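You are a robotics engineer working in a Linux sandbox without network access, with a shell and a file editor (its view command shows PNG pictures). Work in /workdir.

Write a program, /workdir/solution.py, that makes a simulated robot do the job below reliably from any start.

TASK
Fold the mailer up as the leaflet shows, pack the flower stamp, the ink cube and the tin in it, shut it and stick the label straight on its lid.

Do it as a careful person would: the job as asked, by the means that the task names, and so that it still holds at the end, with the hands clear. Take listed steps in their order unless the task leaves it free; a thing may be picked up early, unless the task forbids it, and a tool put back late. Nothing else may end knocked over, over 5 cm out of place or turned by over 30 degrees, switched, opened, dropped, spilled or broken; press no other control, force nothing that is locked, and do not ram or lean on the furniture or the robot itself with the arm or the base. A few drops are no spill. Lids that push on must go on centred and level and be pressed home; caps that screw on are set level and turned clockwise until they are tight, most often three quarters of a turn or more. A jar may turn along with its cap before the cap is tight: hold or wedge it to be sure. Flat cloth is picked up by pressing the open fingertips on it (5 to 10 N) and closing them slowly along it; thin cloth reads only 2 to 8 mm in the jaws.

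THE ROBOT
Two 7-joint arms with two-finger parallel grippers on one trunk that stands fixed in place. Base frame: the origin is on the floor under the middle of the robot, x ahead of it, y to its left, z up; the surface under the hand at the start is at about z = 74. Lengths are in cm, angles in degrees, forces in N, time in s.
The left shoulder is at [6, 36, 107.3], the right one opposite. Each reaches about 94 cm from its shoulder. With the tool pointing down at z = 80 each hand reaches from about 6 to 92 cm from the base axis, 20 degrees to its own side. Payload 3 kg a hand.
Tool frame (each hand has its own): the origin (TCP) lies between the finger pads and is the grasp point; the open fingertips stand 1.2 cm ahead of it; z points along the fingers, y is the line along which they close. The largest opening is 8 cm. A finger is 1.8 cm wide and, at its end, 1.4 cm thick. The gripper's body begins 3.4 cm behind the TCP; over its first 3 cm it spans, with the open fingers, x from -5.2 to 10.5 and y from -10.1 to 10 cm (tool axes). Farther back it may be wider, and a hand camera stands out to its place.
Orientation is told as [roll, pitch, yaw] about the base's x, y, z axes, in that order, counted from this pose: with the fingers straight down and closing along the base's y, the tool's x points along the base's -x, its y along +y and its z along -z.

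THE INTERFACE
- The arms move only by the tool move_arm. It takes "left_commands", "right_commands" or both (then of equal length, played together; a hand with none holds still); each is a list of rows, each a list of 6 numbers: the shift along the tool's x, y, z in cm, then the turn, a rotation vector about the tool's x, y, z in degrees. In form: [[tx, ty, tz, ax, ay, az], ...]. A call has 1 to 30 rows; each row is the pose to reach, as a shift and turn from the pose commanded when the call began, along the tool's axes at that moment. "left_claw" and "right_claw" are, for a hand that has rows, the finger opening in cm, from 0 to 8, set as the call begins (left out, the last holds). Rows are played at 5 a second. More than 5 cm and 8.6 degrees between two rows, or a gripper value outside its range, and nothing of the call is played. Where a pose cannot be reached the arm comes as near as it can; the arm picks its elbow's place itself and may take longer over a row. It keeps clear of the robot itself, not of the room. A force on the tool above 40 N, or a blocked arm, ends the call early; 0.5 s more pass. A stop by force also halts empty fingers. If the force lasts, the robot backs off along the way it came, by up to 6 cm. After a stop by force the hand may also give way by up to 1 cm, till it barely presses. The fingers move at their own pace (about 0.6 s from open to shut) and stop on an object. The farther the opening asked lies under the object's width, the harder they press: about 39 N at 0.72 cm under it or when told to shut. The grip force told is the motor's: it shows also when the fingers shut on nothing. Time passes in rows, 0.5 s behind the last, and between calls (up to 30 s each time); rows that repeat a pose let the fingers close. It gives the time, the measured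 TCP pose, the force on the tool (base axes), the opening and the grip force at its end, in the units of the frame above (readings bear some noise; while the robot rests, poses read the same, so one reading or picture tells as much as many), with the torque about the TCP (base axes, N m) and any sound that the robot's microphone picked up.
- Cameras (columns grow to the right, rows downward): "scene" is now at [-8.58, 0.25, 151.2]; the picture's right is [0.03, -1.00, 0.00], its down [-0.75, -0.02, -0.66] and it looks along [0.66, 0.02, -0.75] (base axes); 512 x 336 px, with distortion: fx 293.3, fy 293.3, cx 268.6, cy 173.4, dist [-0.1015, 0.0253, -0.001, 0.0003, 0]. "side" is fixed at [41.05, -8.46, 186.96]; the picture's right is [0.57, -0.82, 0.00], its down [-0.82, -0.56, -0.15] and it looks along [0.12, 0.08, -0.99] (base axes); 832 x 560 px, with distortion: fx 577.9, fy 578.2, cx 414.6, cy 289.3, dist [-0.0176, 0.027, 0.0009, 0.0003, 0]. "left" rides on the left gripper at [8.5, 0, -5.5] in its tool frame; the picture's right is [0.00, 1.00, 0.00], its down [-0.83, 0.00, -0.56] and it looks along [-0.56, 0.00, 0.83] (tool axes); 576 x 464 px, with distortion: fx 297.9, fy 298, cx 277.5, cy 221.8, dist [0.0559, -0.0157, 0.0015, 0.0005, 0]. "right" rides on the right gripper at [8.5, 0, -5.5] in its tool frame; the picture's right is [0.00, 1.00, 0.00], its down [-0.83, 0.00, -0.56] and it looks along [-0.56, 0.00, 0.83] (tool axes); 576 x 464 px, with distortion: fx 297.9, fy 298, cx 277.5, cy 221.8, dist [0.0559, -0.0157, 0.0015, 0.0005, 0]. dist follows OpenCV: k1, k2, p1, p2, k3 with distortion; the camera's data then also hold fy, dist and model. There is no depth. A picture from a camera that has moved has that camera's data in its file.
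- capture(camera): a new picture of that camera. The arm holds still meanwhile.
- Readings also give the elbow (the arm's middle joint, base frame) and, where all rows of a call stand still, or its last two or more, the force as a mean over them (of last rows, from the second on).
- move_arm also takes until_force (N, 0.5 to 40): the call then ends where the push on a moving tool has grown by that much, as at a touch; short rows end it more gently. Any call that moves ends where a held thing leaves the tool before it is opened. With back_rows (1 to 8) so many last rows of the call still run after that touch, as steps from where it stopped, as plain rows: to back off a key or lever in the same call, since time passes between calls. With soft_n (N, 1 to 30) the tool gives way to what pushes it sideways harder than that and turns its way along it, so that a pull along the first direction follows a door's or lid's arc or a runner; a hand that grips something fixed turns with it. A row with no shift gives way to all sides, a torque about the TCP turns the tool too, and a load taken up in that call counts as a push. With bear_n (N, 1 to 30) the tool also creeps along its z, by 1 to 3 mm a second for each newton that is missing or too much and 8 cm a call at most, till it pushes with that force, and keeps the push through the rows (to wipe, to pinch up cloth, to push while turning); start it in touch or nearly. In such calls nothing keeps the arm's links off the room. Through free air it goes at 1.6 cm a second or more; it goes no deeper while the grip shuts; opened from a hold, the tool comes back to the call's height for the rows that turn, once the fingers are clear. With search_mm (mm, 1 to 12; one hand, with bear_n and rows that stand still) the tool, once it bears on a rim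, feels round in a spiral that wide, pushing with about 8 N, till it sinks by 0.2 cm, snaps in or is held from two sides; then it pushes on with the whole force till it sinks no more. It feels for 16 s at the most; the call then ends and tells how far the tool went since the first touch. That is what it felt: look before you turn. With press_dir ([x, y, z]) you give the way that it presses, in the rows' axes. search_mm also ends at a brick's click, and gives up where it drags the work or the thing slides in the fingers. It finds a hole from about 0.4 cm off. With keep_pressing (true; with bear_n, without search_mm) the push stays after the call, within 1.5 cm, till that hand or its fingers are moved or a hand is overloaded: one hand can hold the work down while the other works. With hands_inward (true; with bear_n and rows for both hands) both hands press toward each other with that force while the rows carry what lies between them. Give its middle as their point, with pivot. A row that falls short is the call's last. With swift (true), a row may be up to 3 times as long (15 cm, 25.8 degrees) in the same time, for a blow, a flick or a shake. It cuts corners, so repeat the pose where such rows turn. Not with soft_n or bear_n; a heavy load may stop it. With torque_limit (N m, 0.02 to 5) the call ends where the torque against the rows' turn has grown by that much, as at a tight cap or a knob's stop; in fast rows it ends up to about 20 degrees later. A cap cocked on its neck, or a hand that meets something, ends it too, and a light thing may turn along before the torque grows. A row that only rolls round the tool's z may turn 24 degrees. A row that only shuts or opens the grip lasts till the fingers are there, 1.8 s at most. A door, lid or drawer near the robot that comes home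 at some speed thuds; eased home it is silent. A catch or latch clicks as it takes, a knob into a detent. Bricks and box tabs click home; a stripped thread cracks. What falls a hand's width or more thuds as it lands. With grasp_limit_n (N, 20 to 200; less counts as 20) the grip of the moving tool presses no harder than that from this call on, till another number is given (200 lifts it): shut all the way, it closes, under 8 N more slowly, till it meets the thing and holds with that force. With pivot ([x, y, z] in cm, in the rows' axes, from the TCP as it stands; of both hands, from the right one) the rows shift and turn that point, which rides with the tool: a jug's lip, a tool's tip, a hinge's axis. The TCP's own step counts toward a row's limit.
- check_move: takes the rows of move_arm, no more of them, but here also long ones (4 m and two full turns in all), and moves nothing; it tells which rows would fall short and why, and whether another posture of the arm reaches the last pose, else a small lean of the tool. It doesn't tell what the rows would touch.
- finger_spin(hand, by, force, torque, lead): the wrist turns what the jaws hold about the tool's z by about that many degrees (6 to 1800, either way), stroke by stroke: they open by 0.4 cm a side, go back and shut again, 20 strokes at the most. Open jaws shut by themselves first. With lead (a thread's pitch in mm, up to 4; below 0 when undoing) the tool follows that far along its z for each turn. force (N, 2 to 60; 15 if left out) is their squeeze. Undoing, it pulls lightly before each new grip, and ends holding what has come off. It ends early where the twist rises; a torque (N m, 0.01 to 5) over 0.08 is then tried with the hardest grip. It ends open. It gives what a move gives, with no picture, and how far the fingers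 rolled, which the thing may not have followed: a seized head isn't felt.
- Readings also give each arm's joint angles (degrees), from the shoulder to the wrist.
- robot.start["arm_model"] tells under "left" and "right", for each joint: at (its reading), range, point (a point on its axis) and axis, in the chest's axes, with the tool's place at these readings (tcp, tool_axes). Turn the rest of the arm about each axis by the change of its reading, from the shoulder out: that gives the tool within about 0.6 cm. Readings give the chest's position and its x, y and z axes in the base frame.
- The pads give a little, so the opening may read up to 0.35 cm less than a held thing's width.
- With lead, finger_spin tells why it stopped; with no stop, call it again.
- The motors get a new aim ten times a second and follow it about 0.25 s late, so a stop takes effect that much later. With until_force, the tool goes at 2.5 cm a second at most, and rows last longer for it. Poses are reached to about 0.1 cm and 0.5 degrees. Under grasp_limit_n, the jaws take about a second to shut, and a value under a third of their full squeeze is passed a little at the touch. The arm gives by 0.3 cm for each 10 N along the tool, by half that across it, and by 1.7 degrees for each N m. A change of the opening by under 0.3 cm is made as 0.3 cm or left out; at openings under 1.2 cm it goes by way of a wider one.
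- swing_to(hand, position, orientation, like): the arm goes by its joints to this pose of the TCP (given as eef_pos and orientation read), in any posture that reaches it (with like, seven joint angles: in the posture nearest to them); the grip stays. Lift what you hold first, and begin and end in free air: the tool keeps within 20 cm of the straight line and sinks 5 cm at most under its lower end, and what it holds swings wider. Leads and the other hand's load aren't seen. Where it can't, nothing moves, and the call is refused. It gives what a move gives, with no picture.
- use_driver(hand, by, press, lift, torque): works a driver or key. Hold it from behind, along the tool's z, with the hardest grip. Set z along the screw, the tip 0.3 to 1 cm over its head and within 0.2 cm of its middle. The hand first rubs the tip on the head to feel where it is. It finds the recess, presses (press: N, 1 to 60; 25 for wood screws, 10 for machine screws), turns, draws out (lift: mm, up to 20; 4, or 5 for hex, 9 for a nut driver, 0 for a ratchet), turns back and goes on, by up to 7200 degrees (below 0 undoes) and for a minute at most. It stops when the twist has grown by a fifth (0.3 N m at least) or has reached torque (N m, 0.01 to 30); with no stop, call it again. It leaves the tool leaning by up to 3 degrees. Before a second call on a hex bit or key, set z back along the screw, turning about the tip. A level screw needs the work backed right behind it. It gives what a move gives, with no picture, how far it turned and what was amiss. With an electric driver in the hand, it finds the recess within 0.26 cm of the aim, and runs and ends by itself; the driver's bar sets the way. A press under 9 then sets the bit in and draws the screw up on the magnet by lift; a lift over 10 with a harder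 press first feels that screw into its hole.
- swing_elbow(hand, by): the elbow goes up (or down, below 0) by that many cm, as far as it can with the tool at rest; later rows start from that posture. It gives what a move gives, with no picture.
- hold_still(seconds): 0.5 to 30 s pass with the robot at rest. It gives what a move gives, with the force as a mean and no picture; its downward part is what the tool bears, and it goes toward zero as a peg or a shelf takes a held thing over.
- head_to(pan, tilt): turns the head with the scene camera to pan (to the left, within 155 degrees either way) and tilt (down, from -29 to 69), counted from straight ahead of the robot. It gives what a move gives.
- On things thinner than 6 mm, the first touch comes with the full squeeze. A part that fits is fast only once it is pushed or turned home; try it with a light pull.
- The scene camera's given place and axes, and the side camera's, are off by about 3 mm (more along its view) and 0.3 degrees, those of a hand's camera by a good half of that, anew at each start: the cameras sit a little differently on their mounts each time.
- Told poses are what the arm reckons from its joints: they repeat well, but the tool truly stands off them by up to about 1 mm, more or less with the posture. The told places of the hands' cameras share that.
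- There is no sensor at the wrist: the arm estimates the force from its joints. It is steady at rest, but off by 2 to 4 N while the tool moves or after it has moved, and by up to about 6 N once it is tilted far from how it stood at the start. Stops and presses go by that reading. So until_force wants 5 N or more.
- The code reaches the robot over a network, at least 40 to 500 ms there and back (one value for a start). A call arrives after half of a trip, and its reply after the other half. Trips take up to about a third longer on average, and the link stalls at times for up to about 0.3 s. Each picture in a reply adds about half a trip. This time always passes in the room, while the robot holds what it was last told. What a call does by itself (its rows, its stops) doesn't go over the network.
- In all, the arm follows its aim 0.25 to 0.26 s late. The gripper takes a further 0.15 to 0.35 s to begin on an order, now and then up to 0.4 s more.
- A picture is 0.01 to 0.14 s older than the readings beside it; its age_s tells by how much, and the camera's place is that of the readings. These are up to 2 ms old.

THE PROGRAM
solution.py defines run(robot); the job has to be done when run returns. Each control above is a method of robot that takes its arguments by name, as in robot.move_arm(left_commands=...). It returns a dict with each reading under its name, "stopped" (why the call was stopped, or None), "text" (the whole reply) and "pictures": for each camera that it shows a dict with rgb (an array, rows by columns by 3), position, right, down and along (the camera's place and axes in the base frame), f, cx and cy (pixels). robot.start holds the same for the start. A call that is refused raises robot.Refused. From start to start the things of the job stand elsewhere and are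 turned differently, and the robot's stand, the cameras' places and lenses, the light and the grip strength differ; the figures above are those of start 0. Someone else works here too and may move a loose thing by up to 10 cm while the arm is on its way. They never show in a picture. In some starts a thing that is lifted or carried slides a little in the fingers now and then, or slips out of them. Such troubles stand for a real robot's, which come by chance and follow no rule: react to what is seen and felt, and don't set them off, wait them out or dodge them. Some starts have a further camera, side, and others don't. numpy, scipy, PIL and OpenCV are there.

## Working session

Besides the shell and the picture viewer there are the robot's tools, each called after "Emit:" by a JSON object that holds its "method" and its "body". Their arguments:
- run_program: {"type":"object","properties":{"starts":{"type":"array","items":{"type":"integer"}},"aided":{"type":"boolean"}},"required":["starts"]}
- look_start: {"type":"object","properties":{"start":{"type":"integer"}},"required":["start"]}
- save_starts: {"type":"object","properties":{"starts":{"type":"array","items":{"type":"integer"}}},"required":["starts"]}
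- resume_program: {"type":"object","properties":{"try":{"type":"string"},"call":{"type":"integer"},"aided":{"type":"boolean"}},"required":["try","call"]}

Start 0 reads:
t: 0.0
left_eef_pos: [52.59, 28.95, 107.3]
left_orientation: [0.0, 0.0, 0.0]
left_wrist_force: [0.0, 0.0, 0.0]
left_torque: [0.0, 0.0, 0.0]
left_gripper_width: 8.0
left_finger_force: 0.0
left_joint angles: [2.2, -13.2, 6.1, 132.9, 1.6, 60.2, 7.3]
left_elbow: [6.68, 35.1, 139.9]
right_eef_pos: [55.54, -11.48, 104.83]
right_orientation: [0.0, 0.0, 0.1]
right_wrist_force: [0.0, 0.0, 0.0]
right_torque: [0.0, 0.0, 0.0]
right_gripper_width: 8.0
right_finger_force: 0.1
right_joint angles: [21.9, 2.1, 4.4, 119.4, -0.2, 58.5, 26.4]
right_elbow: [14.49, -31.9, 138.6]
chest position: [0.02, -0.01, 107.29]
chest axes: [[1.0, 0.0004, 0.0], [-0.0004, 1.0, 0.0], [0.0, 0.0, 1.0]]
head pan, tilt: [1.8, 48.6]
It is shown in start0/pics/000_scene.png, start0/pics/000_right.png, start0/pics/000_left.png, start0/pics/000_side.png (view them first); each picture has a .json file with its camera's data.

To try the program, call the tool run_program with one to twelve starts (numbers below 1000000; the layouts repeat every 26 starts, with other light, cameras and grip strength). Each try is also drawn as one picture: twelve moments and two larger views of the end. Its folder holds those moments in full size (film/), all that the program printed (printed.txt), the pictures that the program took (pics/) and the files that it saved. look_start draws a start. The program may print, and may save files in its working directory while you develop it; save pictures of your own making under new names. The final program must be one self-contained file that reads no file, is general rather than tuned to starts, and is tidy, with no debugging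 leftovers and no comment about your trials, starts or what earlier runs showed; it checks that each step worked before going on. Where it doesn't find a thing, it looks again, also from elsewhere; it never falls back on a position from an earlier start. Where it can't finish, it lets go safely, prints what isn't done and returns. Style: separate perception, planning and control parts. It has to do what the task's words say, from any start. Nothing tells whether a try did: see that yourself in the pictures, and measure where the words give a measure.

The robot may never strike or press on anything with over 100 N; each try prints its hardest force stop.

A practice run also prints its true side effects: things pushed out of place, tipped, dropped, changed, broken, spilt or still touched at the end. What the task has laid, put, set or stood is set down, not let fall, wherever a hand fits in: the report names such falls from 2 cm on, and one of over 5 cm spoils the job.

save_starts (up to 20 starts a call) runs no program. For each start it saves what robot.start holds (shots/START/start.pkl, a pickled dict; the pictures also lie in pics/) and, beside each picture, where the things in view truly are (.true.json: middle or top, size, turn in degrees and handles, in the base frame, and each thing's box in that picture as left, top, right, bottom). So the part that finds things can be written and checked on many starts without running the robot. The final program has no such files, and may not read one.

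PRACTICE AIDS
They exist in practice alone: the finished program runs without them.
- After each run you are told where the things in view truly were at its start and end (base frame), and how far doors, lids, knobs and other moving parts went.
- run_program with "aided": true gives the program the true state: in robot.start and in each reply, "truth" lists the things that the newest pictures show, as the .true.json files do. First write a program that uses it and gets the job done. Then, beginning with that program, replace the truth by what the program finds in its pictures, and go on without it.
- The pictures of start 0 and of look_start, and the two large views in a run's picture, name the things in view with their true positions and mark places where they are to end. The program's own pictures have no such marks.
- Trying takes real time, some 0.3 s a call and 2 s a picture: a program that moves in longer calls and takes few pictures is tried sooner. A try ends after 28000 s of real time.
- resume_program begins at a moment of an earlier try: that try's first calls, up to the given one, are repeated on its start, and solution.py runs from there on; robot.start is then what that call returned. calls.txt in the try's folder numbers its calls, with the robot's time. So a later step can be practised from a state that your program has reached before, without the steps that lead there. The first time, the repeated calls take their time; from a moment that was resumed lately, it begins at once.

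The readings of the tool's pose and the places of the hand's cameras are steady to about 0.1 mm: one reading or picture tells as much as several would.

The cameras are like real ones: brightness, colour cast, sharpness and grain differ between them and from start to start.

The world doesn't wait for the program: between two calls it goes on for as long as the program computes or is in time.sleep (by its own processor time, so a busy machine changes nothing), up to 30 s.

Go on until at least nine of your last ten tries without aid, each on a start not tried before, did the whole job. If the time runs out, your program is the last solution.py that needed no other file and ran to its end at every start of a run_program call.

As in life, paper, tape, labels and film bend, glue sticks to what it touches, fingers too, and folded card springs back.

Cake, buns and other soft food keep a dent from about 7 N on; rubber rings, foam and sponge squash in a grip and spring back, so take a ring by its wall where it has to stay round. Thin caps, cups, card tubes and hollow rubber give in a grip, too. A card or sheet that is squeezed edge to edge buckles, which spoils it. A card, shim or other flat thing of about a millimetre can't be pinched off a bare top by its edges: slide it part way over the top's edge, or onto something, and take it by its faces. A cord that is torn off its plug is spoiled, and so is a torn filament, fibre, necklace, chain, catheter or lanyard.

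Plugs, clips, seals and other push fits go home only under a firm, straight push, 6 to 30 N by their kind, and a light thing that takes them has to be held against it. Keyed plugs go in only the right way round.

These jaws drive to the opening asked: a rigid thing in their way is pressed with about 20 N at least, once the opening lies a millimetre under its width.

```bash
cd /workdir; ls -laR . | head -50; cat start0/pics/*.json; nproc; free -g; python3 -c "import cv2, scipy, numpy; print(cv2.__version__, scipy.__version__, numpy.__version__)"
```

```text
.:
total 16
drwxr-xr-x  4 agent agent 4096 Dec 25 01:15 .
drwxr-xr-x 22 root  root  4096 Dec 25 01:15 ..
drwxr-xr-x  2 agent agent 4096 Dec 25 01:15 pics
drwxr-xr-x  3 agent agent 4096 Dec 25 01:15 start0

./pics:
total 8
drwxr-xr-x 2 agent agent 4096 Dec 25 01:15 .
drwxr-xr-x 4 agent agent 4096 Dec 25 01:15 ..

./start0:
total 12
drwxr-xr-x 3 agent agent 4096 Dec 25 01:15 .
drwxr-xr-x 4 agent agent 4096 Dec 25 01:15 ..
drwxr-xr-x 2 agent agent 4096 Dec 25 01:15 pics

./start0/pics:
total 1684
drwxr-xr-x 2 agent agent   4096 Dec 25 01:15 .
drwxr-xr-x 3 agent agent   4096 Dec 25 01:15 ..
-rw-r--r-- 1 agent agent    272 Jan  1  1970 000_left.json
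-rw-r--r-- 1 agent agent 392843 Jan  1  1970 000_left.png
-rw-r--r-- 1 agent agent    273 Jan  1  1970 000_right.json
-rw-r--r-- 1 agent agent 397354 Jan  1  1970 000_right.png
-rw-r--r-- 1 agent agent    272 Jan  1  1970 000_scene.json
-rw-r--r-- 1 agent agent 264923 Jan  1  1970 000_scene.png
-rw-r--r-- 1 agent agent    271 Jan  1  1970 000_side.json
-rw-r--r-- 1 agent agent 635039 Jan  1  1970 000_side.png
{"position": [44.02, 29.0, 112.65], "right": [-0.0001, 1.0, -0.0019], "down": [0.8269, 0.0012, 0.5623], "along": [0.5623, -0.0015, -0.8269], "f": 297.9, "cx": 277.5, "cy": 221.8, "fy": 298.0, "dist": [0.0559, -0.0157, 0.0015, 0.0005, 0], "model": "radial", "age_s": 0.024}{"position": [47.07, -11.48, 110.27], "right": [-0.0007, 1.0, -0.001], "down": [0.8267, 0.0012, 0.5627], "along": [0.5627, -0.0004, -0.8267], "f": 297.9, "cx": 277.5, "cy": 221.8, "fy": 298.0, "dist": [0.0559, -0.0157, 0.0015, 0.0005, 0], "model": "radial", "age_s": 0.023}{"position": [-8.58, 0.25, 151.2], "right": [0.0324, -0.9995, 0.0], "down": [-0.7498, -0.0243, -0.6612], "along": [0.6609, 0.0214, -0.7502], "f": 293.3, "cx": 268.6, "cy": 173.4, "fy": 293.3, "dist": [-0.1015, 0.0253, -0.001, 0.0003, 0], "model": "radial", "age_s": 0.052}{"position": [41.05, -8.46, 186.96], "right": [0.5661, -0.8244, 0.0], "down": [-0.8151, -0.5597, -0.1492], "along": [0.123, 0.0844, -0.9888], "f": 577.9, "cx": 414.6, "cy": 289.3, "fy": 578.2, "dist": [-0.0176, 0.027, 0.0009, 0.0003, 0], "model": "radial", "age_s": 0.02}2
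               total        used        free      shared  buff/cache   available
Mem:               3           0           3           0           0           3
Swap:              0           0           0
4.12.0 1.16.1 2.3.5
```

View /workdir/start0/pics/000_scene.png

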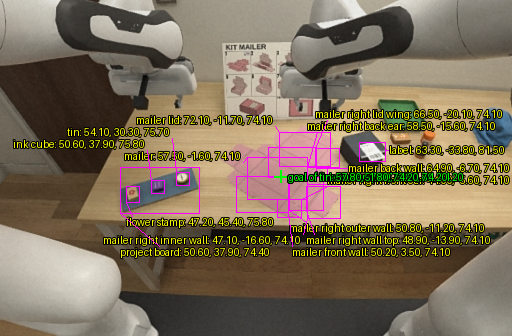

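View /workdir/start0/pics/000_side.png

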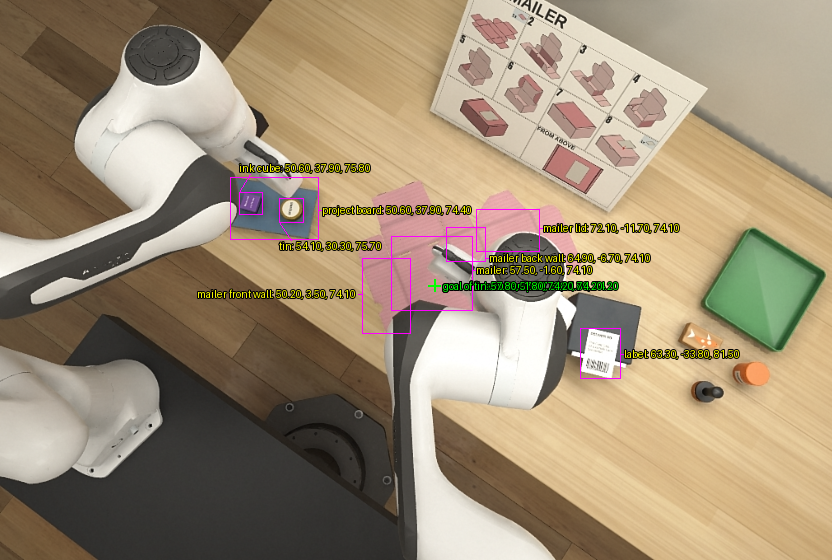

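View /workdir/start0/pics/000_left.png

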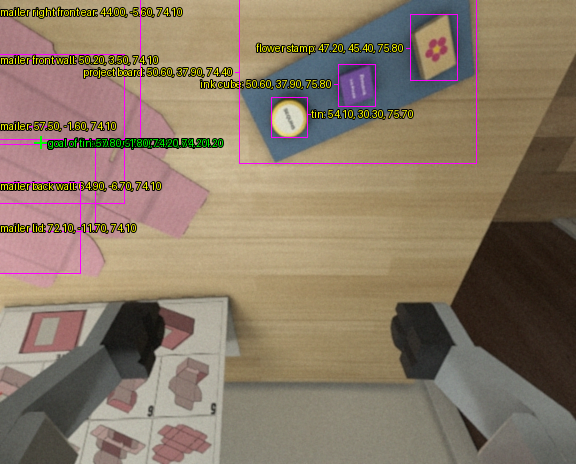

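View /workdir/start0/pics/000_right.png

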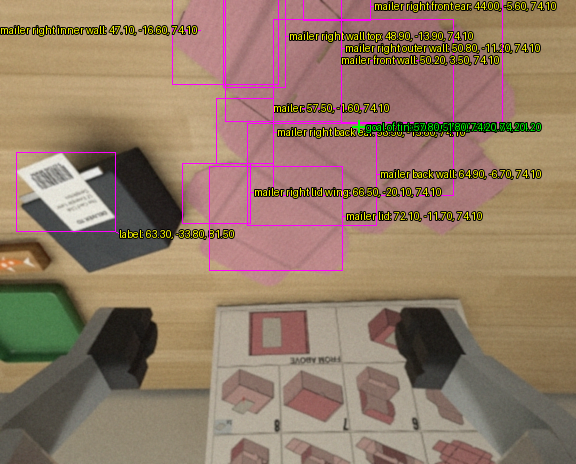

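Emit:
{"method": "save_starts", "body": {"starts": [0,1,2,3,4,5,6,7,8,9,10,11,12,13,14,15,16,17,18,19]}}

```text
shots/0: start.pkl, pics/000_scene.true.json, pics/000_right.true.json, pics/000_left.true.json, pics/000_side.true.json
shots/1: start.pkl, pics/000_scene.true.json, pics/000_right.true.json, pics/000_left.true.json, pics/000_side.true.json
shots/2: start.pkl, pics/000_scene.true.json, pics/000_right.true.json, pics/000_left.true.json, pics/000_side.true.json
shots/3: start.pkl, pics/000_scene.true.json, pics/000_right.true.json, pics/000_left.true.json, pics/000_side.true.json
shots/4: start.pkl, pics/000_scene.true.json, pics/000_right.true.json, pics/000_left.true.json, pics/000_side.true.json
shots/5: start.pkl, pics/000_scene.true.json, pics/000_right.true.json, pics/000_left.true.json, pics/000_side.true.json
shots/6: start.pkl, pics/000_scene.true.json, pics/000_right.true.json, pics/000_left.true.json, pics/000_side.true.json
shots/7: start.pkl, pics/000_scene.true.json, pics/000_right.true.json, pics/000_left.true.json, pics/000_side.true.json
shots/8: start.pkl, pics/000_scene.true.json, pics/000_right.true.json, pics/000_left.true.json, pics/000_side.true.json
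shots/9: start.pkl, pics/000_scene.true.json, pics/000_right.true.json, pics/000_left.true.json, pics/000_side.true.json
shots/10: start.pkl, pics/000_scene.true.json, pics/000_right.true.json, pics/000_left.true.json, pics/000_side.true.json
shots/11: start.pkl, pics/000_scene.true.json, pics/000_right.true.json, pics/000_left.true.json, pics/000_side.true.json
shots/12: start.pkl, pics/000_scene.true.json, pics/000_right.true.json, pics/000_left.true.json, pics/000_side.true.json
shots/13: start.pkl, pics/000_scene.true.json, pics/000_right.true.json, pics/000_left.true.json, pics/000_side.true.json
shots/14: start.pkl, pics/000_scene.true.json, pics/000_right.true.json, pics/000_left.true.json, pics/000_side.true.json
shots/15: start.pkl, pics/000_scene.true.json, pics/000_right.true.json, pics/000_left.true.json, pics/000_side.true.json
shots/16: start.pkl, pics/000_scene.true.json, pics/000_right.true.json, pics/000_left.true.json, pics/000_side.true.json
shots/17: start.pkl, pics/000_scene.true.json, pics/000_right.true.json, pics/000_left.true.json, pics/000_side.true.json
shots/18: start.pkl, pics/000_scene.true.json, pics/000_right.true.json, pics/000_left.true.json, pics/000_side.true.json
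shots/19: start.pkl, pics/000_scene.true.json, pics/000_right.true.json, pics/000_left.true.json, pics/000_side.true.json
```

Emit:
{"method": "save_starts", "body": {"starts": [20,21,22,23,24,25]}}

```text
shots/20: start.pkl, pics/000_scene.true.json, pics/000_right.true.json, pics/000_left.true.json, pics/000_side.true.json
shots/21: start.pkl, pics/000_scene.true.json, pics/000_right.true.json, pics/000_left.true.json, pics/000_side.true.json
shots/22: start.pkl, pics/000_scene.true.json, pics/000_right.true.json, pics/000_left.true.json, pics/000_side.true.json
shots/23: start.pkl, pics/000_scene.true.json, pics/000_right.true.json, pics/000_left.true.json, pics/000_side.true.json
shots/24: start.pkl, pics/000_scene.true.json, pics/000_right.true.json, pics/000_left.true.json, pics/000_side.true.json
shots/25: start.pkl, pics/000_scene.true.json, pics/000_right.true.json, pics/000_left.true.json, pics/000_side.true.json
```

```bash
cd /workdir; ls -R shots/0; cat shots/0/pics/000_scene.true.json; echo; python3 -c "
import pickle
d=pickle.load(open('shots/0/start.pkl','rb'))
for k,v in d.items():
    if k=='pictures':
        for c,p in v.items(): print(c,{a:(b if a!='rgb' else b.shape) for a,b in p.items()})
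    else: print(k,':',v)
"
```

```text
shots/0:
pics
start.pkl

shots/0/pics:
000_left.json
000_left.png
000_left.true.json
000_right.json
000_right.png
000_right.true.json
000_scene.json
000_scene.png
000_scene.true.json
000_side.json
000_side.png
000_side.true.json
{"time_s": 0.0, "things": [{"name": "mailer", "centre": [57.5, -1.6, 74.1], "size": [17.1, 11.7, 0.2], "yaw": -125.0, "tilt": 0, "foot_top_z": [74.0, 74.2], "box": [247, 157, 307, 199]}, {"name": "flower stamp", "centre": [47.2, 45.4, 75.8], "size": [5.0, 3.2, 1.8], "yaw": 29.0, "tilt": 0, "foot_top_z": [74.9, 76.7], "box": [126, 186, 139, 202]}, {"name": "mailer inside", "top": [57.8, -1.8, 74.2], "size": [13.2, 9.1], "yaw": -125.0}, {"name": "ink cube", "centre": [50.6, 37.9, 75.8], "size": [3.4, 3.4, 1.8], "yaw": 19.0, "tilt": 0, "foot_top_z": [74.9, 76.7], "box": [151, 180, 164, 193]}, {"name": "tin", "centre": [54.1, 30.3, 75.7], "size": [4.4, 4.4, 1.7], "yaw": 25.0, "tilt": 0, "foot_top_z": [74.9, 76.6], "box": [176, 172, 189, 185]}, {"name": "label", "centre": [63.3, -33.8, 81.5], "size": [5.6, 8.0, 0.0], "yaw": -69.0, "tilt": 0, "foot_top_z": [81.4, 81.6], "box": [359, 142, 385, 161]}, {"name": "mailer right outer wall", "centre": [50.8, -11.2, 74.1], "moves": "turns", "axis": [-0.82, 0.57, 0.0], "pivot": [52.6, -8.6, 74.1], "now": -0.0, "shut_open": [90.0, 0.0], "box": [289, 177, 323, 210]}, {"name": "mailer right back ear", "centre": [58.5, -15.6, 74.1], "handles": [[57.0, -17.1, 74.1]], "moves": "turns", "axis": [-0.82, 0.57, 0.0], "pivot": [60.1, -13.6, 74.1], "now": 0.0, "shut_open": [90.0, 0.0], "box": [307, 167, 327, 184]}, {"name": "mailer right wall top", "centre": [48.9, -13.9, 74.1], "moves": "turns", "axis": [-0.82, 0.57, 0.0], "pivot": [49.1, -13.7, 74.1], "now": 0.0, "shut_open": [90.0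, 0.0], "box": [306, 186, 323, 210]}, {"name": "mailer right inner wall", "centre": [47.1, -16.6, 74.1], "handles": [[45.8, -18.5, 74.1]], "moves": "turns", "axis": [-0.82, 0.57, 0.0], "pivot": [48.8, -14.1, 74.1], "now": 0.0, "shut_open": [90.0, 0.0], "box": [307, 186, 340, 218]}, {"name": "mailer back wall", "centre": [64.9, -6.7, 74.1], "moves": "turns", "axis": [-0.57, -0.82, 0.0], "pivot": [62.3, -4.9, 74.1], "now": -0.0, "shut_open": [90.0, 0.0], "box": [268, 147, 316, 177]}, {"name": "mailer right front ear", "centre": [44.0, -5.6, 74.1], "handles": [[43.2, -7.5, 74.1]], "moves": "turns", "axis": [-0.82, 0.57, 0.0], "pivot": [45.3, -3.3, 74.1], "now": -0.0, "shut_open": [90.0, 0.0], "box": [277, 199, 301, 217]}, {"name": "mailer right lid wing", "centre": [66.5, -20.1, 74.1], "handles": [[66.2, -22.7, 74.1]], "moves": "turns", "axis": [-0.82, 0.57, 0.0], "pivot": [67.6, -18.1, 74.1], "now": 0.0, "shut_open": [90.0, 0.0], "box": [315, 148, 339, 167]}, {"name": "project board", "centre": [50.6, 37.9, 74.4], "size": [10.0, 25.0, 0.9], "yaw": 25.0, "tilt": 0, "foot_top_z": [74.0, 74.9], "box": [120, 167, 199, 213]}, {"name": "mailer front wall", "centre": [50.2, 3.5, 74.1], "moves": "turns", "axis": [0.57, 0.82, 0.0], "pivot": [52.7, 1.7, 74.1], "now": 0.0, "shut_open": [90.0, 0.0], "box": [236, 176, 288, 212]}, {"name": "mailer lid", "centre": [72.1, -11.7, 74.1], "moves": "turns", "axis": [-0.57, -0.82, 0.0], "pivot": [67.4, -8.5, 74.1], "now": 0.0, "shut_open": [90.0, 0.0], "box": [279, 132, 330, 166]}]}
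stopped : None
text : t: 0.0
left_eef_pos: [52.59, 28.95, 107.3]
left_orientation: [0.0, 0.0, 0.0]
left_wrist_force: [0.0, 0.0, 0.0]
left_torque: [0.0, 0.0, 0.0]
left_gripper_width: 8.0
left_finger_force: 0.0
left_joint angles: [2.2, -13.2, 6.1, 132.9, 1.6, 60.2, 7.3]
left_elbow: [6.68, 35.1, 139.9]
right_eef_pos: [55.54, -11.48, 104.83]
right_orientation: [0.0, 0.0, 0.1]
right_wrist_force: [0.0, 0.0, 0.0]
right_torque: [0.0, 0.0, 0.0]
right_gripper_width: 8.0
right_finger_force: 0.1
right_joint angles: [21.9, 2.1, 4.4, 119.4, -0.2, 58.5, 26.4]
right_elbow: [14.49, -31.9, 138.6]
chest position: [0.02, -0.01, 107.29]
chest axes: [[1.0, 0.0004, 0.0], [-0.0004, 1.0, 0.0], [0.0, 0.0, 1.0]]
head pan, tilt: [1.8, 48.6]
t : 0.0
left_eef_pos : [52.59, 28.95, 107.3]
left_orientation : [0.0, 0.0, 0.0]
left_wrist_force : [0.0, 0.0, 0.0]
left_torque : [0.0, 0.0, 0.0]
left_gripper_width : 8.0
left_finger_force : 0.0
left_joint angles : [2.2, -13.2, 6.1, 132.9, 1.6, 60.2, 7.3]
left_elbow : [6.68, 35.1, 139.9]
right_eef_pos : [55.54, -11.48, 104.83]
right_orientation : [0.0, 0.0, 0.1]
right_wrist_force : [0.0, 0.0, 0.0]
right_torque : [0.0, 0.0, 0.0]
right_gripper_width : 8.0
right_finger_force : 0.1
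right_joint angles : [21.9, 2.1, 4.4, 119.4, -0.2, 58.5, 26.4]
right_elbow : [14.49, -31.9, 138.6]
chest position : [0.02, -0.01, 107.29]
chest axes : [[1.0, 0.0004, 0.0], [-0.0004, 1.0, 0.0], [0.0, 0.0, 1.0]]
head pan, tilt : [1.8, 48.6]
scene {'position': array([ -8.58,   0.25, 151.2 ]), 'right': array([ 0.0324, -0.9995,  0.    ]), 'down': array([-0.7498, -0.0243, -0.6612]), 'along': array([ 0.6609,  0.0214, -0.7502]), 'f': 293.3, 'cx': 268.6, 'cy': 173.4, 'fy': 293.3, 'dist': array([-0.1015,  0.0253, -0.001 ,  0.0003,  0.    ]), 'model': 'radial', 'age_s': 0.052, 'rgb': (336, 512, 3)}
right {'position': array([ 47.07, -11.48, 110.27]), 'right': array([-7.e-04,  1.e+00, -1.e-03]), 'down': array([0.8267, 0.0012, 0.5627]), 'along': array([ 5.627e-01, -4.000e-04, -8.267e-01]), 'f': 297.9, 'cx': 277.5, 'cy': 221.8, 'fy': 298.0, 'dist': array([ 0.0559, -0.0157,  0.0015,  0.0005,  0.    ]), 'model': 'radial', 'age_s': 0.023, 'rgb': (464, 576, 3)}
left {'position': array([ 44.02,  29.  , 112.65]), 'right': array([-1.0e-04,  1.0e+00, -1.9e-03]), 'down': array([0.8269, 0.0012, 0.5623]), 'along': array([ 0.5623, -0.0015, -0.8269]), 'f': 297.9, 'cx': 277.5, 'cy': 221.8, 'fy': 298.0, 'dist': array([ 0.0559, -0.0157,  0.0015,  0.0005,  0.    ]), 'model': 'radial', 'age_s': 0.024, 'rgb': (464, 576, 3)}
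side {'position': array([ 41.05,  -8.46, 186.96]), 'right': array([ 0.5661, -0.8244,  0.    ]), 'down': array([-0.8151, -0.5597, -0.1492]), 'along': array([ 0.123 ,  0.0844, -0.9888]), 'f': 577.9, 'cx': 414.6, 'cy': 289.3, 'fy': 578.2, 'dist': array([-0.0176,  0.027 ,  0.0009,  0.0003,  0.    ]), 'model': 'radial', 'age_s': 0.02, 'rgb': (560, 832, 3)}
arm_model : {'left': {'at': [2.2, -13.16, 6.11, 132.88, 1.63, 60.23, 7.34], 'range': [[-164.0, 164.0], [-99.0, 99.0], [-164.0, 164.0], [6.0, 174.0], [-164.0, 164.0], [-33.0, 179.0], [-209.0, 119.0]], 'point': [[6.0, 36.0, 0.0], [6.0, 36.0, 0.0], [-1.19, 36.28, 30.77], [6.76, 35.09, 32.64], [43.85, 30.07, 20.72], [43.85, 30.07, 20.72], [52.57, 28.94, 10.02]], 'axis': [[0.0, 0.0, -1.0], [0.0383, 0.9993, 0.0], [0.2275, -0.0087, -0.9737], [0.1417, 0.9896, 0.0242], [-0.8608, 0.1111, 0.4967], [0.1278, 0.9918, -0.0005], [0.0002, 0.0004, 1.0]], 'slides': [False, False, False, False, False, False, False], 'tcp': [52.57, 28.94, 0.02], 'tool_axes': [[-1.0, 0.0, 0.0002], [0.0, 1.0, -0.0004], [-0.0002, -0.0004, -1.0]]}, 'right': {'at': [21.94, 2.13, 4.42, 119.4, -0.17, 58.46, 26.41], 'range': [[-164.0, 164.0], [-99.0, 99.0], [-164.0, 164.0], [6.0, 174.0], [-164.0, 164.0], [-33.0, 179.0], [-209.0, 119.0]], 'point': [[6.0, -36.0, 0.0], [6.0, -36.0, 0.0], [7.09, -35.56, 31.58], [14.47, -31.9, 31.27], [47.66, -15.42, 18.23], [47.66, -15.42, 18.23], [55.54, -11.5, 7.53]], 'axis': [[0.0, 0.0, 1.0], [-0.3736, 0.9276, 0.0], [0.0344, 0.0139, 0.9993], [-0.4439, 0.8961, 0.0029], [0.7632, 0.3797, -0.5228], [-0.4453, 0.8954, 0.0003], [0.0001, 0.0004, -1.0]], 'slides': [False, False, False, False, False, False, False], 'tcp': [55.54, -11.5, -2.47], 'tool_axes': [[-1.0, -0.0007, -0.0001], [-0.0007, 1.0, 0.0004], [0.0001, 0.0004, -1.0]]}}
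```

```bash
cd /workdir; mkdir -p tmp; cat > tmp/sum.py <<'E'
import pickle, json, glob
for s in range(26):
    d=pickle.load(open(f'shots/{s}/start.pkl','rb'))
    T={}
    for f in glob.glob(f'shots/{s}/pics/*.true.json'):
        for t in json.load(open(f))['things']: T[t['name']]=t
    print('==',s,list(d['pictures']), d['left_eef_pos'], d['right_eef_pos'], d['chest position'], d['head pan, tilt'])
    for n,t in T.items():
        if 'moves' in t: continue
        print('   ',n,t.get('centre',t.get('top')),t.get('size'),t.get('yaw'))
E
python3 tmp/sum.py
```

```text
== 0 ['scene', 'right', 'left', 'side'] [52.59, 28.95, 107.3] [55.54, -11.48, 104.83] [0.02, -0.01, 107.29] [1.8, 48.6]
    mailer [57.5, -1.6, 74.1] [17.1, 11.7, 0.2] -125.0
    flower stamp [47.2, 45.4, 75.8] [5.0, 3.2, 1.8] 29.0
    mailer inside [57.8, -1.8, 74.2] [13.2, 9.1] -125.0
    ink cube [50.6, 37.9, 75.8] [3.4, 3.4, 1.8] 19.0
    tin [54.1, 30.3, 75.7] [4.4, 4.4, 1.7] 25.0
    label [63.3, -33.8, 81.5] [5.6, 8.0, 0.0] -69.0
    project board [50.6, 37.9, 74.4] [10.0, 25.0, 0.9] 25.0
== 1 ['scene', 'right', 'left', 'side'] [43.93, 31.25, 104.35] [59.14, -16.76, 107.09] [-0.03, -0.02, 107.3] [10.5, 47.7]
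    mailer [60.8, -3.3, 74.1] [17.1, 11.7, 0.2] -19.0
    flower stamp [55.2, 48.7, 75.8] [5.0, 3.2, 1.8] 38.0
    mailer inside [60.9, -2.9, 74.2] [13.2, 9.1] -19.0
    ink cube [59.9, 41.8, 75.8] [3.4, 3.4, 1.8] 28.0
    tin [64.6, 35.0, 75.7] [4.4, 4.4, 1.7] 34.0
    label [59.7, -28.0, 81.5] [5.6, 8.0, 0.0] -90.0
    label feeder [64.0, -28.0, 77.7] [12.0, 11.8, 7.5] -90.0
    project board [59.9, 41.8, 74.4] [10.0, 25.0, 0.9] 34.0
== 2 ['scene', 'right', 'left', 'side'] [45.4, 35.28, 104.21] [64.43, -10.93, 99.95] [0.01, 0.0, 107.3] [0.2, 49.5]
    mailer [51.3, 3.3, 74.1] [17.1, 11.7, 0.2] -80.0
    flower stamp [45.3, 31.3, 75.8] [5.0, 3.2, 1.8] 120.0
    mailer inside [51.7, 3.4, 74.2] [13.2, 9.1] -80.0
    ink cube [52.7, 35.0, 75.8] [3.4, 3.4, 1.8] 110.0
    tin [60.1, 38.7, 75.7] [4.4, 4.4, 1.7] 116.0
    label [61.3, -33.6, 81.5] [5.6, 8.0, 0.0] -73.0
    project board [52.7, 35.0, 74.4] [10.0, 25.0, 0.9] 116.0
    label feeder [65.5, -32.4, 77.7] [12.0, 11.8, 7.5] -73.0
== 3 ['scene', 'right', 'left', 'side'] [56.46, 20.79, 105.64] [48.79, -19.14, 102.27] [0.0, 0.01, 107.29] [-5.8, 49.4]
    mailer [59.7, -8.3, 74.1] [17.1, 11.7, 0.2] -177.0
    flower stamp [48.1, 26.5, 75.8] [5.0, 3.2, 1.8] 51.0
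    mailer inside [59.7, -8.7, 74.2] [13.2, 9.1] -177.0
    ink cube [54.2, 20.8, 75.8] [3.4, 3.4, 1.8] 41.0
    tin [60.3, 15.2, 75.7] [4.4, 4.4, 1.7] 47.0
    label [59.7, -48.0, 81.5] [5.6, 8.0, 0.0] -90.0
    project board [54.2, 20.8, 74.4] [10.0, 25.0, 0.9] 47.0
== 4 ['scene', 'right', 'left', 'side'] [62.17, 30.89, 99.45] [54.02, -25.89, 103.31] [0.01, 0.0, 107.3] [-5.8, 46.8]
    mailer [54.6, -9.7, 74.1] [17.1, 11.7, 0.2] -95.0
    flower stamp [54.9, 19.7, 75.8] [5.0, 3.2, 1.8] 156.0
    mailer inside [55.0, -9.8, 74.2] [13.2, 9.1] -95.0
    ink cube [58.8, 27.0, 75.8] [3.4, 3.4, 1.8] 146.0
    tin [62.7, 34.3, 75.7] [4.4, 4.4, 1.7] 152.0
    label [62.4, -38.6, 81.5] [5.6, 8.0, 0.0] -98.0
    project board [58.8, 27.0, 74.4] [10.0, 25.0, 0.9] 152.0
    label feeder [66.6, -39.2, 77.7] [12.0, 11.8, 7.5] -98.0
== 5 ['scene', 'right', 'left', 'side'] [58.31, 16.3, 103.53] [57.6, -33.01, 108.18] [-0.01, 0.02, 107.3] [-11.8, 48.7]
    mailer [54.8, -21.4, 74.1] [17.1, 11.7, 0.2] -13.0
    flower stamp [63.0, 15.7, 75.8] [5.0, 3.2, 1.8] -111.0
    mailer inside [54.9, -21.0, 74.2] [13.2, 9.1] -13.0
    ink cube [55.4, 19.2, 75.8] [3.4, 3.4, 1.8] -121.0
    tin [47.9, 22.7, 75.7] [4.4, 4.4, 1.7] -115.0
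    label [59.8, -49.3, 81.5] [5.6, 8.0, 0.0] -66.0
    project board [55.4, 19.2, 74.4] [10.0, 25.0, 0.9] -115.0
    label feeder [63.8, -47.6, 77.7] [12.0, 11.8, 7.5] -66.0
== 6 ['scene', 'right', 'left', 'side'] [49.41, 36.98, 107.09] [40.72, -4.75, 104.89] [0.0, -0.01, 107.3] [9.5, 49.4]
    mailer [49.6, 0.3, 74.1] [17.1, 11.7, 0.2] -91.0
    flower stamp [62.3, 33.1, 75.8] [5.0, 3.2, 1.8] -138.0
    mailer inside [50.0, 0.3, 74.2] [13.2, 9.1] -91.0
    ink cube [57.2, 39.7, 75.8] [3.4, 3.4, 1.8] -148.0
    tin [52.1, 46.2, 75.7] [4.4, 4.4, 1.7] -142.0
    label [63.3, -27.2, 81.5] [5.6, 8.0, 0.0] -63.0
    project board [57.2, 39.7, 74.4] [10.0, 25.0, 0.9] -142.0
== 7 ['scene', 'right', 'left', 'side'] [49.92, 34.7, 101.58] [48.23, -5.19, 100.81] [-0.01, 0.02, 107.31] [5.6, 53.7]
    mailer [40.9, 0.2, 74.1] [17.1, 11.7, 0.2] -105.0
    flower stamp [42.4, 42.5, 75.8] [5.0, 3.2, 1.8] 46.0
    mailer inside [41.3, 0.1, 74.2] [13.2, 9.1] -105.0
    ink cube [48.0, 36.3, 75.8] [3.4, 3.4, 1.8] 36.0
    tin [53.5, 30.1, 75.7] [4.4, 4.4, 1.7] 42.0
    label [47.6, -30.3, 81.5] [5.6, 8.0, 0.0] -107.0
    project board [48.0, 36.3, 74.4] [10.0, 25.0, 0.9] 42.0
== 8 ['scene', 'right', 'left', 'side'] [58.95, 22.98, 97.85] [52.08, -21.79, 98.3] [0.01, 0.02, 107.3] [-1.9, 50.5]
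    mailer [49.5, -3.4, 74.1] [17.1, 11.7, 0.2] -72.0
    flower stamp [41.0, 23.3, 75.8] [5.0, 3.2, 1.8] 99.0
    mailer inside [49.8, -3.3, 74.2] [13.2, 9.1] -72.0
    ink cube [49.3, 24.0, 75.8] [3.4, 3.4, 1.8] 89.0
    tin [57.6, 24.8, 75.7] [4.4, 4.4, 1.7] 95.0
    label [58.1, -37.4, 81.5] [5.6, 8.0, 0.0] -94.0
    project board [49.3, 24.0, 74.4] [10.0, 25.0, 0.9] 95.0
    label feeder [62.4, -37.7, 77.7] [12.0, 11.8, 7.5] -94.0
== 9 ['scene', 'right', 'left', 'side'] [40.72, 37.96, 101.86] [51.63, -9.34, 98.88] [-0.01, 0.0, 107.28] [5.5, 53.7]
    mailer [43.2, 7.6, 74.1] [17.1, 11.7, 0.2] -64.0
    flower stamp [51.9, 34.4, 75.9] [5.0, 3.2, 1.8] -73.0
    mailer inside [43.6, 7.8, 74.2] [13.2, 9.1] -64.0
    ink cube [43.8, 32.5, 75.9] [3.4, 3.4, 1.8] -83.0
    tin [35.7, 30.6, 75.9] [4.4, 4.4, 1.7] -77.0
    label [52.8, -28.7, 81.5] [5.6, 8.0, 0.0] -84.0
    project board [43.8, 32.5, 74.6] [10.0, 25.0, 0.9] -77.0
    label feeder [57.0, -28.2, 77.7] [12.0, 11.8, 7.5] -84.0
== 10 ['scene', 'right', 'left', 'side'] [39.97, 32.65, 99.99] [62.55, -15.41, 99.09] [0.01, -0.01, 107.3] [0.8, 48.0]
    mailer [54.7, 5.3, 74.1] [17.1, 11.7, 0.2] -77.0
    flower stamp [72.3, 36.8, 75.8] [5.0, 3.2, 1.8] -87.0
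    mailer inside [55.1, 5.4, 74.2] [13.2, 9.1] -77.0
    ink cube [64.0, 37.0, 75.8] [3.4, 3.4, 1.8] -97.0
    tin [55.7, 37.2, 75.7] [4.4, 4.4, 1.7] -91.0
    label [66.1, -26.6, 81.5] [5.6, 8.0, 0.0] -113.0
    label feeder [70.0, -28.3, 77.7] [12.0, 11.8, 7.5] -113.0
== 11 ['scene', 'right', 'left', 'side'] [63.46, 22.54, 99.71] [48.93, -27.6, 99.17] [-0.01, -0.01, 107.29] [-8.7, 52.1]
    mailer [43.7, -7.0, 74.1] [17.1, 11.7, 0.2] -127.0
    flower stamp [53.0, 17.3, 75.9] [5.0, 3.2, 1.8] 110.0
    mailer inside [44.0, -7.2, 74.2] [13.2, 9.1] -127.0
    ink cube [61.0, 19.5, 75.9] [3.4, 3.4, 1.8] 100.0
    tin [69.0, 21.8, 75.8] [4.4, 4.4, 1.7] 106.0
    label [53.5, -49.6, 81.5] [5.6, 8.0, 0.0] -68.0
    project board [61.0, 19.5, 74.6] [10.0, 25.0, 0.9] 106.0
    label feeder [57.5, -47.9, 77.7] [12.0, 11.8, 7.5] -68.0
== 12 ['scene', 'right', 'left', 'side'] [57.09, 35.74, 101.63] [55.37, -15.36, 100.77] [-0.0, -0.01, 107.3] [-5.2, 51.3]
    mailer [49.5, 3.7, 74.1] [17.1, 11.7, 0.2] 138.0
    flower stamp [53.2, 31.7, 75.8] [5.0, 3.2, 1.8] 64.0
    mailer inside [49.2, 3.4, 74.2] [13.2, 9.1] 138.0
    ink cube [60.3, 27.5, 75.8] [3.4, 3.4, 1.8] 54.0
    tin [67.5, 23.3, 75.7] [4.4, 4.4, 1.7] 60.0
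    label [53.0, -34.8, 81.5] [5.6, 8.0, 0.0] -59.0
    project board [60.3, 27.5, 74.4] [10.0, 25.0, 0.9] 60.0
    label feeder [56.7, -32.6, 77.7] [12.0, 11.8, 7.5] -59.0
== 13 ['scene', 'right', 'left', 'side'] [49.65, 47.1, 106.41] [59.49, 0.23, 105.65] [-0.0, -0.0, 107.29] [8.9, 52.1]
    mailer [44.7, 11.9, 74.1] [17.1, 11.7, 0.2] -105.0
    flower stamp [37.9, 44.6, 75.8] [5.0, 3.2, 1.8] 81.0
    mailer inside [45.1, 11.8, 74.2] [13.2, 9.1] -105.0
    ink cube [46.0, 42.7, 75.8] [3.4, 3.4, 1.8] 71.0
    tin [54.0, 40.8, 75.7] [4.4, 4.4, 1.7] 77.0
    label [54.0, -21.4, 81.5] [5.6, 8.0, 0.0] -111.0
    project board [46.0, 42.7, 74.4] [10.0, 25.0, 0.9] 77.0
    label feeder [58.1, -22.9, 77.7] [12.0, 11.8, 7.5] -111.0
== 14 ['scene', 'right', 'left', 'side'] [51.27, 34.71, 101.04] [53.64, -17.86, 105.22] [-0.01, -0.02, 107.29] [-0.6, 53.0]
    mailer [44.8, -5.2, 74.1] [17.1, 11.7, 0.2] -59.0
    flower stamp [39.2, 26.6, 75.8] [5.0, 3.2, 1.8] 114.0
    mailer inside [45.1, -5.0, 74.2] [13.2, 9.1] -59.0
    ink cube [47.0, 29.4, 75.8] [3.4, 3.4, 1.8] 104.0
    tin [54.8, 32.3, 75.7] [4.4, 4.4, 1.7] 110.0
    label [51.3, -36.6, 81.5] [5.6, 8.0, 0.0] -110.0
    project board [47.0, 29.4, 74.4] [10.0, 25.0, 0.9] 110.0
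    label feeder [55.4, -38.1, 77.7] [12.0, 11.8, 7.5] -110.0
== 15 ['scene', 'right', 'left', 'side'] [48.75, 26.96, 107.47] [53.65, -9.92, 107.03] [-0.01, -0.0, 107.3] [3.8, 48.3]
    mailer [50.8, -3.1, 74.1] [17.1, 11.7, 0.2] -69.0
    flower stamp [74.6, 39.5, 75.8] [5.0, 3.2, 1.8] -27.0
    mailer inside [51.2, -3.0, 74.2] [13.2, 9.1] -69.0
    ink cube [70.3, 32.4, 75.8] [3.4, 3.4, 1.8] -37.0
    tin [66.0, 25.2, 75.7] [4.4, 4.4, 1.7] -31.0
    label [64.8, -33.9, 81.5] [5.6, 8.0, 0.0] -74.0
== 16 ['scene', 'right', 'left', 'side'] [40.27, 35.65, 99.07] [52.58, 3.79, 101.1] [-0.01, -0.01, 107.3] [4.5, 54.8]
    mailer [41.3, 7.2, 74.1] [17.1, 11.7, 0.2] -102.0
    flower stamp [45.6, 50.7, 75.8] [5.0, 3.2, 1.8] -8.0
    mailer inside [41.7, 7.2, 74.2] [13.2, 9.1] -102.0
    ink cube [43.8, 42.6, 75.8] [3.4, 3.4, 1.8] -18.0
    tin [42.0, 34.5, 75.7] [4.4, 4.4, 1.7] -12.0
    label [45.3, -25.3, 81.5] [5.6, 8.0, 0.0] -67.0
    project board [43.8, 42.6, 74.4] [10.0, 25.0, 0.9] -12.0
== 17 ['scene', 'right', 'left', 'side'] [46.63, 45.54, 107.76] [55.2, -10.95, 99.67] [0.0, -0.0, 107.29] [14.3, 55.1]
    mailer [56.3, 11.9, 74.1] [17.1, 11.7, 0.2] -147.0
    flower stamp [60.3, 36.4, 75.8] [5.0, 3.2, 1.8] 136.0
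    mailer inside [56.5, 11.6, 74.2] [13.2, 9.1] -147.0
    ink cube [66.4, 42.0, 75.8] [3.4, 3.4, 1.8] 126.0
    tin [72.6, 47.6, 75.7] [4.4, 4.4, 1.7] 132.0
    label [65.2, -26.1, 81.5] [5.6, 8.0, 0.0] -105.0
    label feeder [69.3, -27.2, 77.7] [12.0, 11.8, 7.5] -105.0
== 18 ['scene', 'right', 'left', 'side'] [46.52, 34.42, 106.4] [65.11, -11.54, 99.99] [-0.0, -0.0, 107.31] [5.8, 49.1]
    mailer [47.8, 5.1, 74.1] [17.1, 11.7, 0.2] -96.0
    flower stamp [50.2, 29.5, 76.0] [5.0, 3.2, 1.8] 127.0
    mailer inside [48.2, 5.1, 74.2] [13.2, 9.1] -96.0
    ink cube [57.2, 34.0, 75.9] [3.4, 3.4, 1.8] 117.0
    tin [64.2, 38.5, 75.8] [4.4, 4.4, 1.7] 123.0
    label [59.1, -28.0, 81.5] [5.6, 8.0, 0.0] -71.0
    label feeder [63.2, -26.6, 77.7] [12.0, 11.8, 7.5] -71.0
    project board [57.2, 34.0, 74.6] [10.0, 25.0, 0.9] 123.0
== 19 ['scene', 'right', 'left', 'side'] [46.68, 32.35, 99.55] [62.53, -22.48, 108.29] [-0.01, 0.0, 107.3] [-9.1, 57.0]
    mailer [41.1, -3.2, 74.1] [17.1, 11.7, 0.2] -81.0
    flower stamp [47.4, 25.3, 75.8] [5.0, 3.2, 1.8] -105.0
    mailer inside [41.5, -3.2, 74.2] [13.2, 9.1] -81.0
    ink cube [39.5, 27.9, 75.8] [3.4, 3.4, 1.8] -115.0
    tin [31.6, 30.6, 75.7] [4.4, 4.4, 1.7] -109.0
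    label [44.8, -35.8, 81.5] [5.6, 8.0, 0.0] -74.0
    project board [39.5, 27.9, 74.4] [10.0, 25.0, 0.9] -109.0
    label feeder [48.9, -34.6, 77.7] [12.0, 11.8, 7.5] -74.0
== 20 ['scene', 'right', 'left', 'side'] [47.81, 31.25, 107.31] [66.52, -16.58, 107.52] [0.01, 0.01, 107.32] [4.1, 53.5]
    mailer [44.2, -1.1, 74.1] [17.1, 11.7, 0.2] -26.0
    flower stamp [44.3, 32.6, 75.8] [5.0, 3.2, 1.8] 131.0
    mailer inside [44.4, -0.8, 74.2] [13.2, 9.1] -26.0
    ink cube [50.9, 37.6, 75.8] [3.4, 3.4, 1.8] 121.0
    tin [57.6, 42.6, 75.7] [4.4, 4.4, 1.7] 127.0
    label [55.4, -30.2, 81.5] [5.6, 8.0, 0.0] -114.0
    project board [50.9, 37.6, 74.4] [10.0, 25.0, 0.9] 127.0
    label feeder [59.3, -31.9, 77.7] [12.0, 11.8, 7.5] -114.0
    leaflet [88.6, -4.4, 87.3] [42.0, 19.3, 26.5] -79.0
== 21 ['scene', 'right', 'left', 'side'] [54.19, 36.97, 100.27] [51.6, -11.49, 105.2] [-0.01, 0.01, 107.31] [-3.5, 50.1]
    mailer [49.6, -4.2, 74.1] [17.1, 11.7, 0.2] -116.0
    flower stamp [71.8, 29.5, 75.8] [5.0, 3.2, 1.8] -80.0
    mailer inside [50.0, -4.4, 74.2] [13.2, 9.1] -116.0
    ink cube [63.6, 28.7, 75.8] [3.4, 3.4, 1.8] -90.0
    tin [55.3, 27.8, 75.7] [4.4, 4.4, 1.7] -84.0
    label [56.0, -31.4, 81.5] [5.6, 8.0, 0.0] -108.0
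    project board [63.6, 28.7, 74.4] [10.0, 25.0, 0.9] -84.0
== 22 ['scene', 'right', 'left', 'side'] [57.79, 29.73, 99.55] [56.71, -25.72, 104.66] [-0.0, 0.0, 107.29] [-20.3, 52.1]
    mailer [56.2, -0.7, 74.1] [17.1, 11.7, 0.2] -118.0
    flower stamp [47.9, 22.8, 75.9] [5.0, 3.2, 1.8] 90.0
    mailer inside [56.6, -0.9, 74.2] [13.2, 9.1] -118.0
    ink cube [56.2, 22.2, 75.9] [3.4, 3.4, 1.8] 80.0
    tin [64.5, 21.6, 76.0] [4.4, 4.4, 1.7] 86.0
    label [72.1, -39.9, 81.5] [5.6, 8.0, 0.0] -57.0
    project board [56.2, 22.2, 74.6] [10.0, 25.0, 0.9] 86.0
== 23 ['scene', 'right', 'left', 'side'] [45.88, 49.69, 101.77] [47.98, -6.81, 98.21] [0.01, -0.03, 107.3] [14.7, 55.4]
    mailer [40.3, 1.4, 74.1] [17.1, 11.7, 0.2] -90.0
    flower stamp [45.5, 33.8, 75.8] [5.0, 3.2, 1.8] -159.0
    mailer inside [40.7, 1.4, 74.2] [13.2, 9.1] -90.0
    ink cube [43.1, 41.7, 75.8] [3.4, 3.4, 1.8] -169.0
    tin [40.7, 49.6, 75.7] [4.4, 4.4, 1.7] -163.0
    label [48.9, -21.9, 81.5] [5.6, 8.0, 0.0] -106.0
    label feeder [53.0, -23.1, 77.7] [12.0, 11.8, 7.5] -106.0
    project board [43.1, 41.7, 74.4] [10.0, 25.0, 0.9] -163.0
== 24 ['scene', 'right', 'left', 'side'] [62.19, 24.52, 103.95] [51.93, -23.34, 107.13] [0.0, 0.01, 107.31] [-6.3, 50.1]
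    mailer [54.4, -13.2, 74.1] [17.1, 11.7, 0.2] -32.0
    flower stamp [43.8, 13.9, 75.8] [5.0, 3.2, 1.8] -175.0
    mailer inside [54.6, -12.8, 74.2] [13.2, 9.1] -32.0
    ink cube [43.7, 22.2, 75.8] [3.4, 3.4, 1.8] 175.0
    tin [43.5, 30.5, 75.7] [4.4, 4.4, 1.7] -179.0
    label [57.7, -40.4, 81.5] [5.6, 8.0, 0.0] -120.0
    project board [43.7, 22.2, 74.4] [10.0, 25.0, 0.9] -179.0
    label feeder [61.4, -42.5, 77.7] [12.0, 11.8, 7.5] -120.0
== 25 ['scene', 'right', 'left', 'side'] [44.64, 28.09, 105.93] [65.22, -21.23, 99.9] [-0.01, -0.02, 107.29] [-2.5, 51.2]
    mailer [50.1, -3.6, 74.1] [17.1, 11.7, 0.2] -84.0
    flower stamp [59.6, 36.7, 75.8] [5.0, 3.2, 1.8] -58.0
    mailer inside [50.5, -3.5, 74.2] [13.2, 9.1] -84.0
    ink cube [52.3, 32.8, 75.8] [3.4, 3.4, 1.8] -68.0
    tin [44.9, 29.0, 75.7] [4.4, 4.4, 1.7] -62.0
    label [55.3, -38.5, 81.5] [5.6, 8.0, 0.0] -76.0
    label feeder [59.5, -37.5, 77.7] [12.0, 11.8, 7.5] -76.0
    project board [52.3, 32.8, 74.4] [10.0, 25.0, 0.9] -62.0
```

```bash
cd /workdir; cat > tmp/mont.py <<'E'
import pickle, numpy as np, cv2
for k,rng in enumerate([range(0,9),range(9,18),range(18,26)]):
    ims=[]
    for s in rng:
        d=pickle.load(open(f'shots/{s}/start.pkl','rb'))
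        im=d['pictures']['scene']['rgb'][...,::-1].copy()
        cv2.putText(im,str(s),(5,20),0,0.7,(0,255,255),2)
        ims.append(im)
    while len(ims)<9: ims.append(np.zeros_like(ims[0]))
    cv2.imwrite(f'tmp/m{k}.png',np.vstack([np.hstack(ims[i*3:i*3+3]) for i in range(3)]))
d=pickle.load(open(f'shots/0/start.pkl','rb'))
im=d['pictures']['side']['rgb'][...,::-1]
cv2.imwrite('tmp/leaf.png',cv2.resize(im[0:220,420:720],None,fx=4,fy=4,interpolation=cv2.INTER_CUBIC))
E
python3 tmp/mont.py
```

```text
(no output)
```

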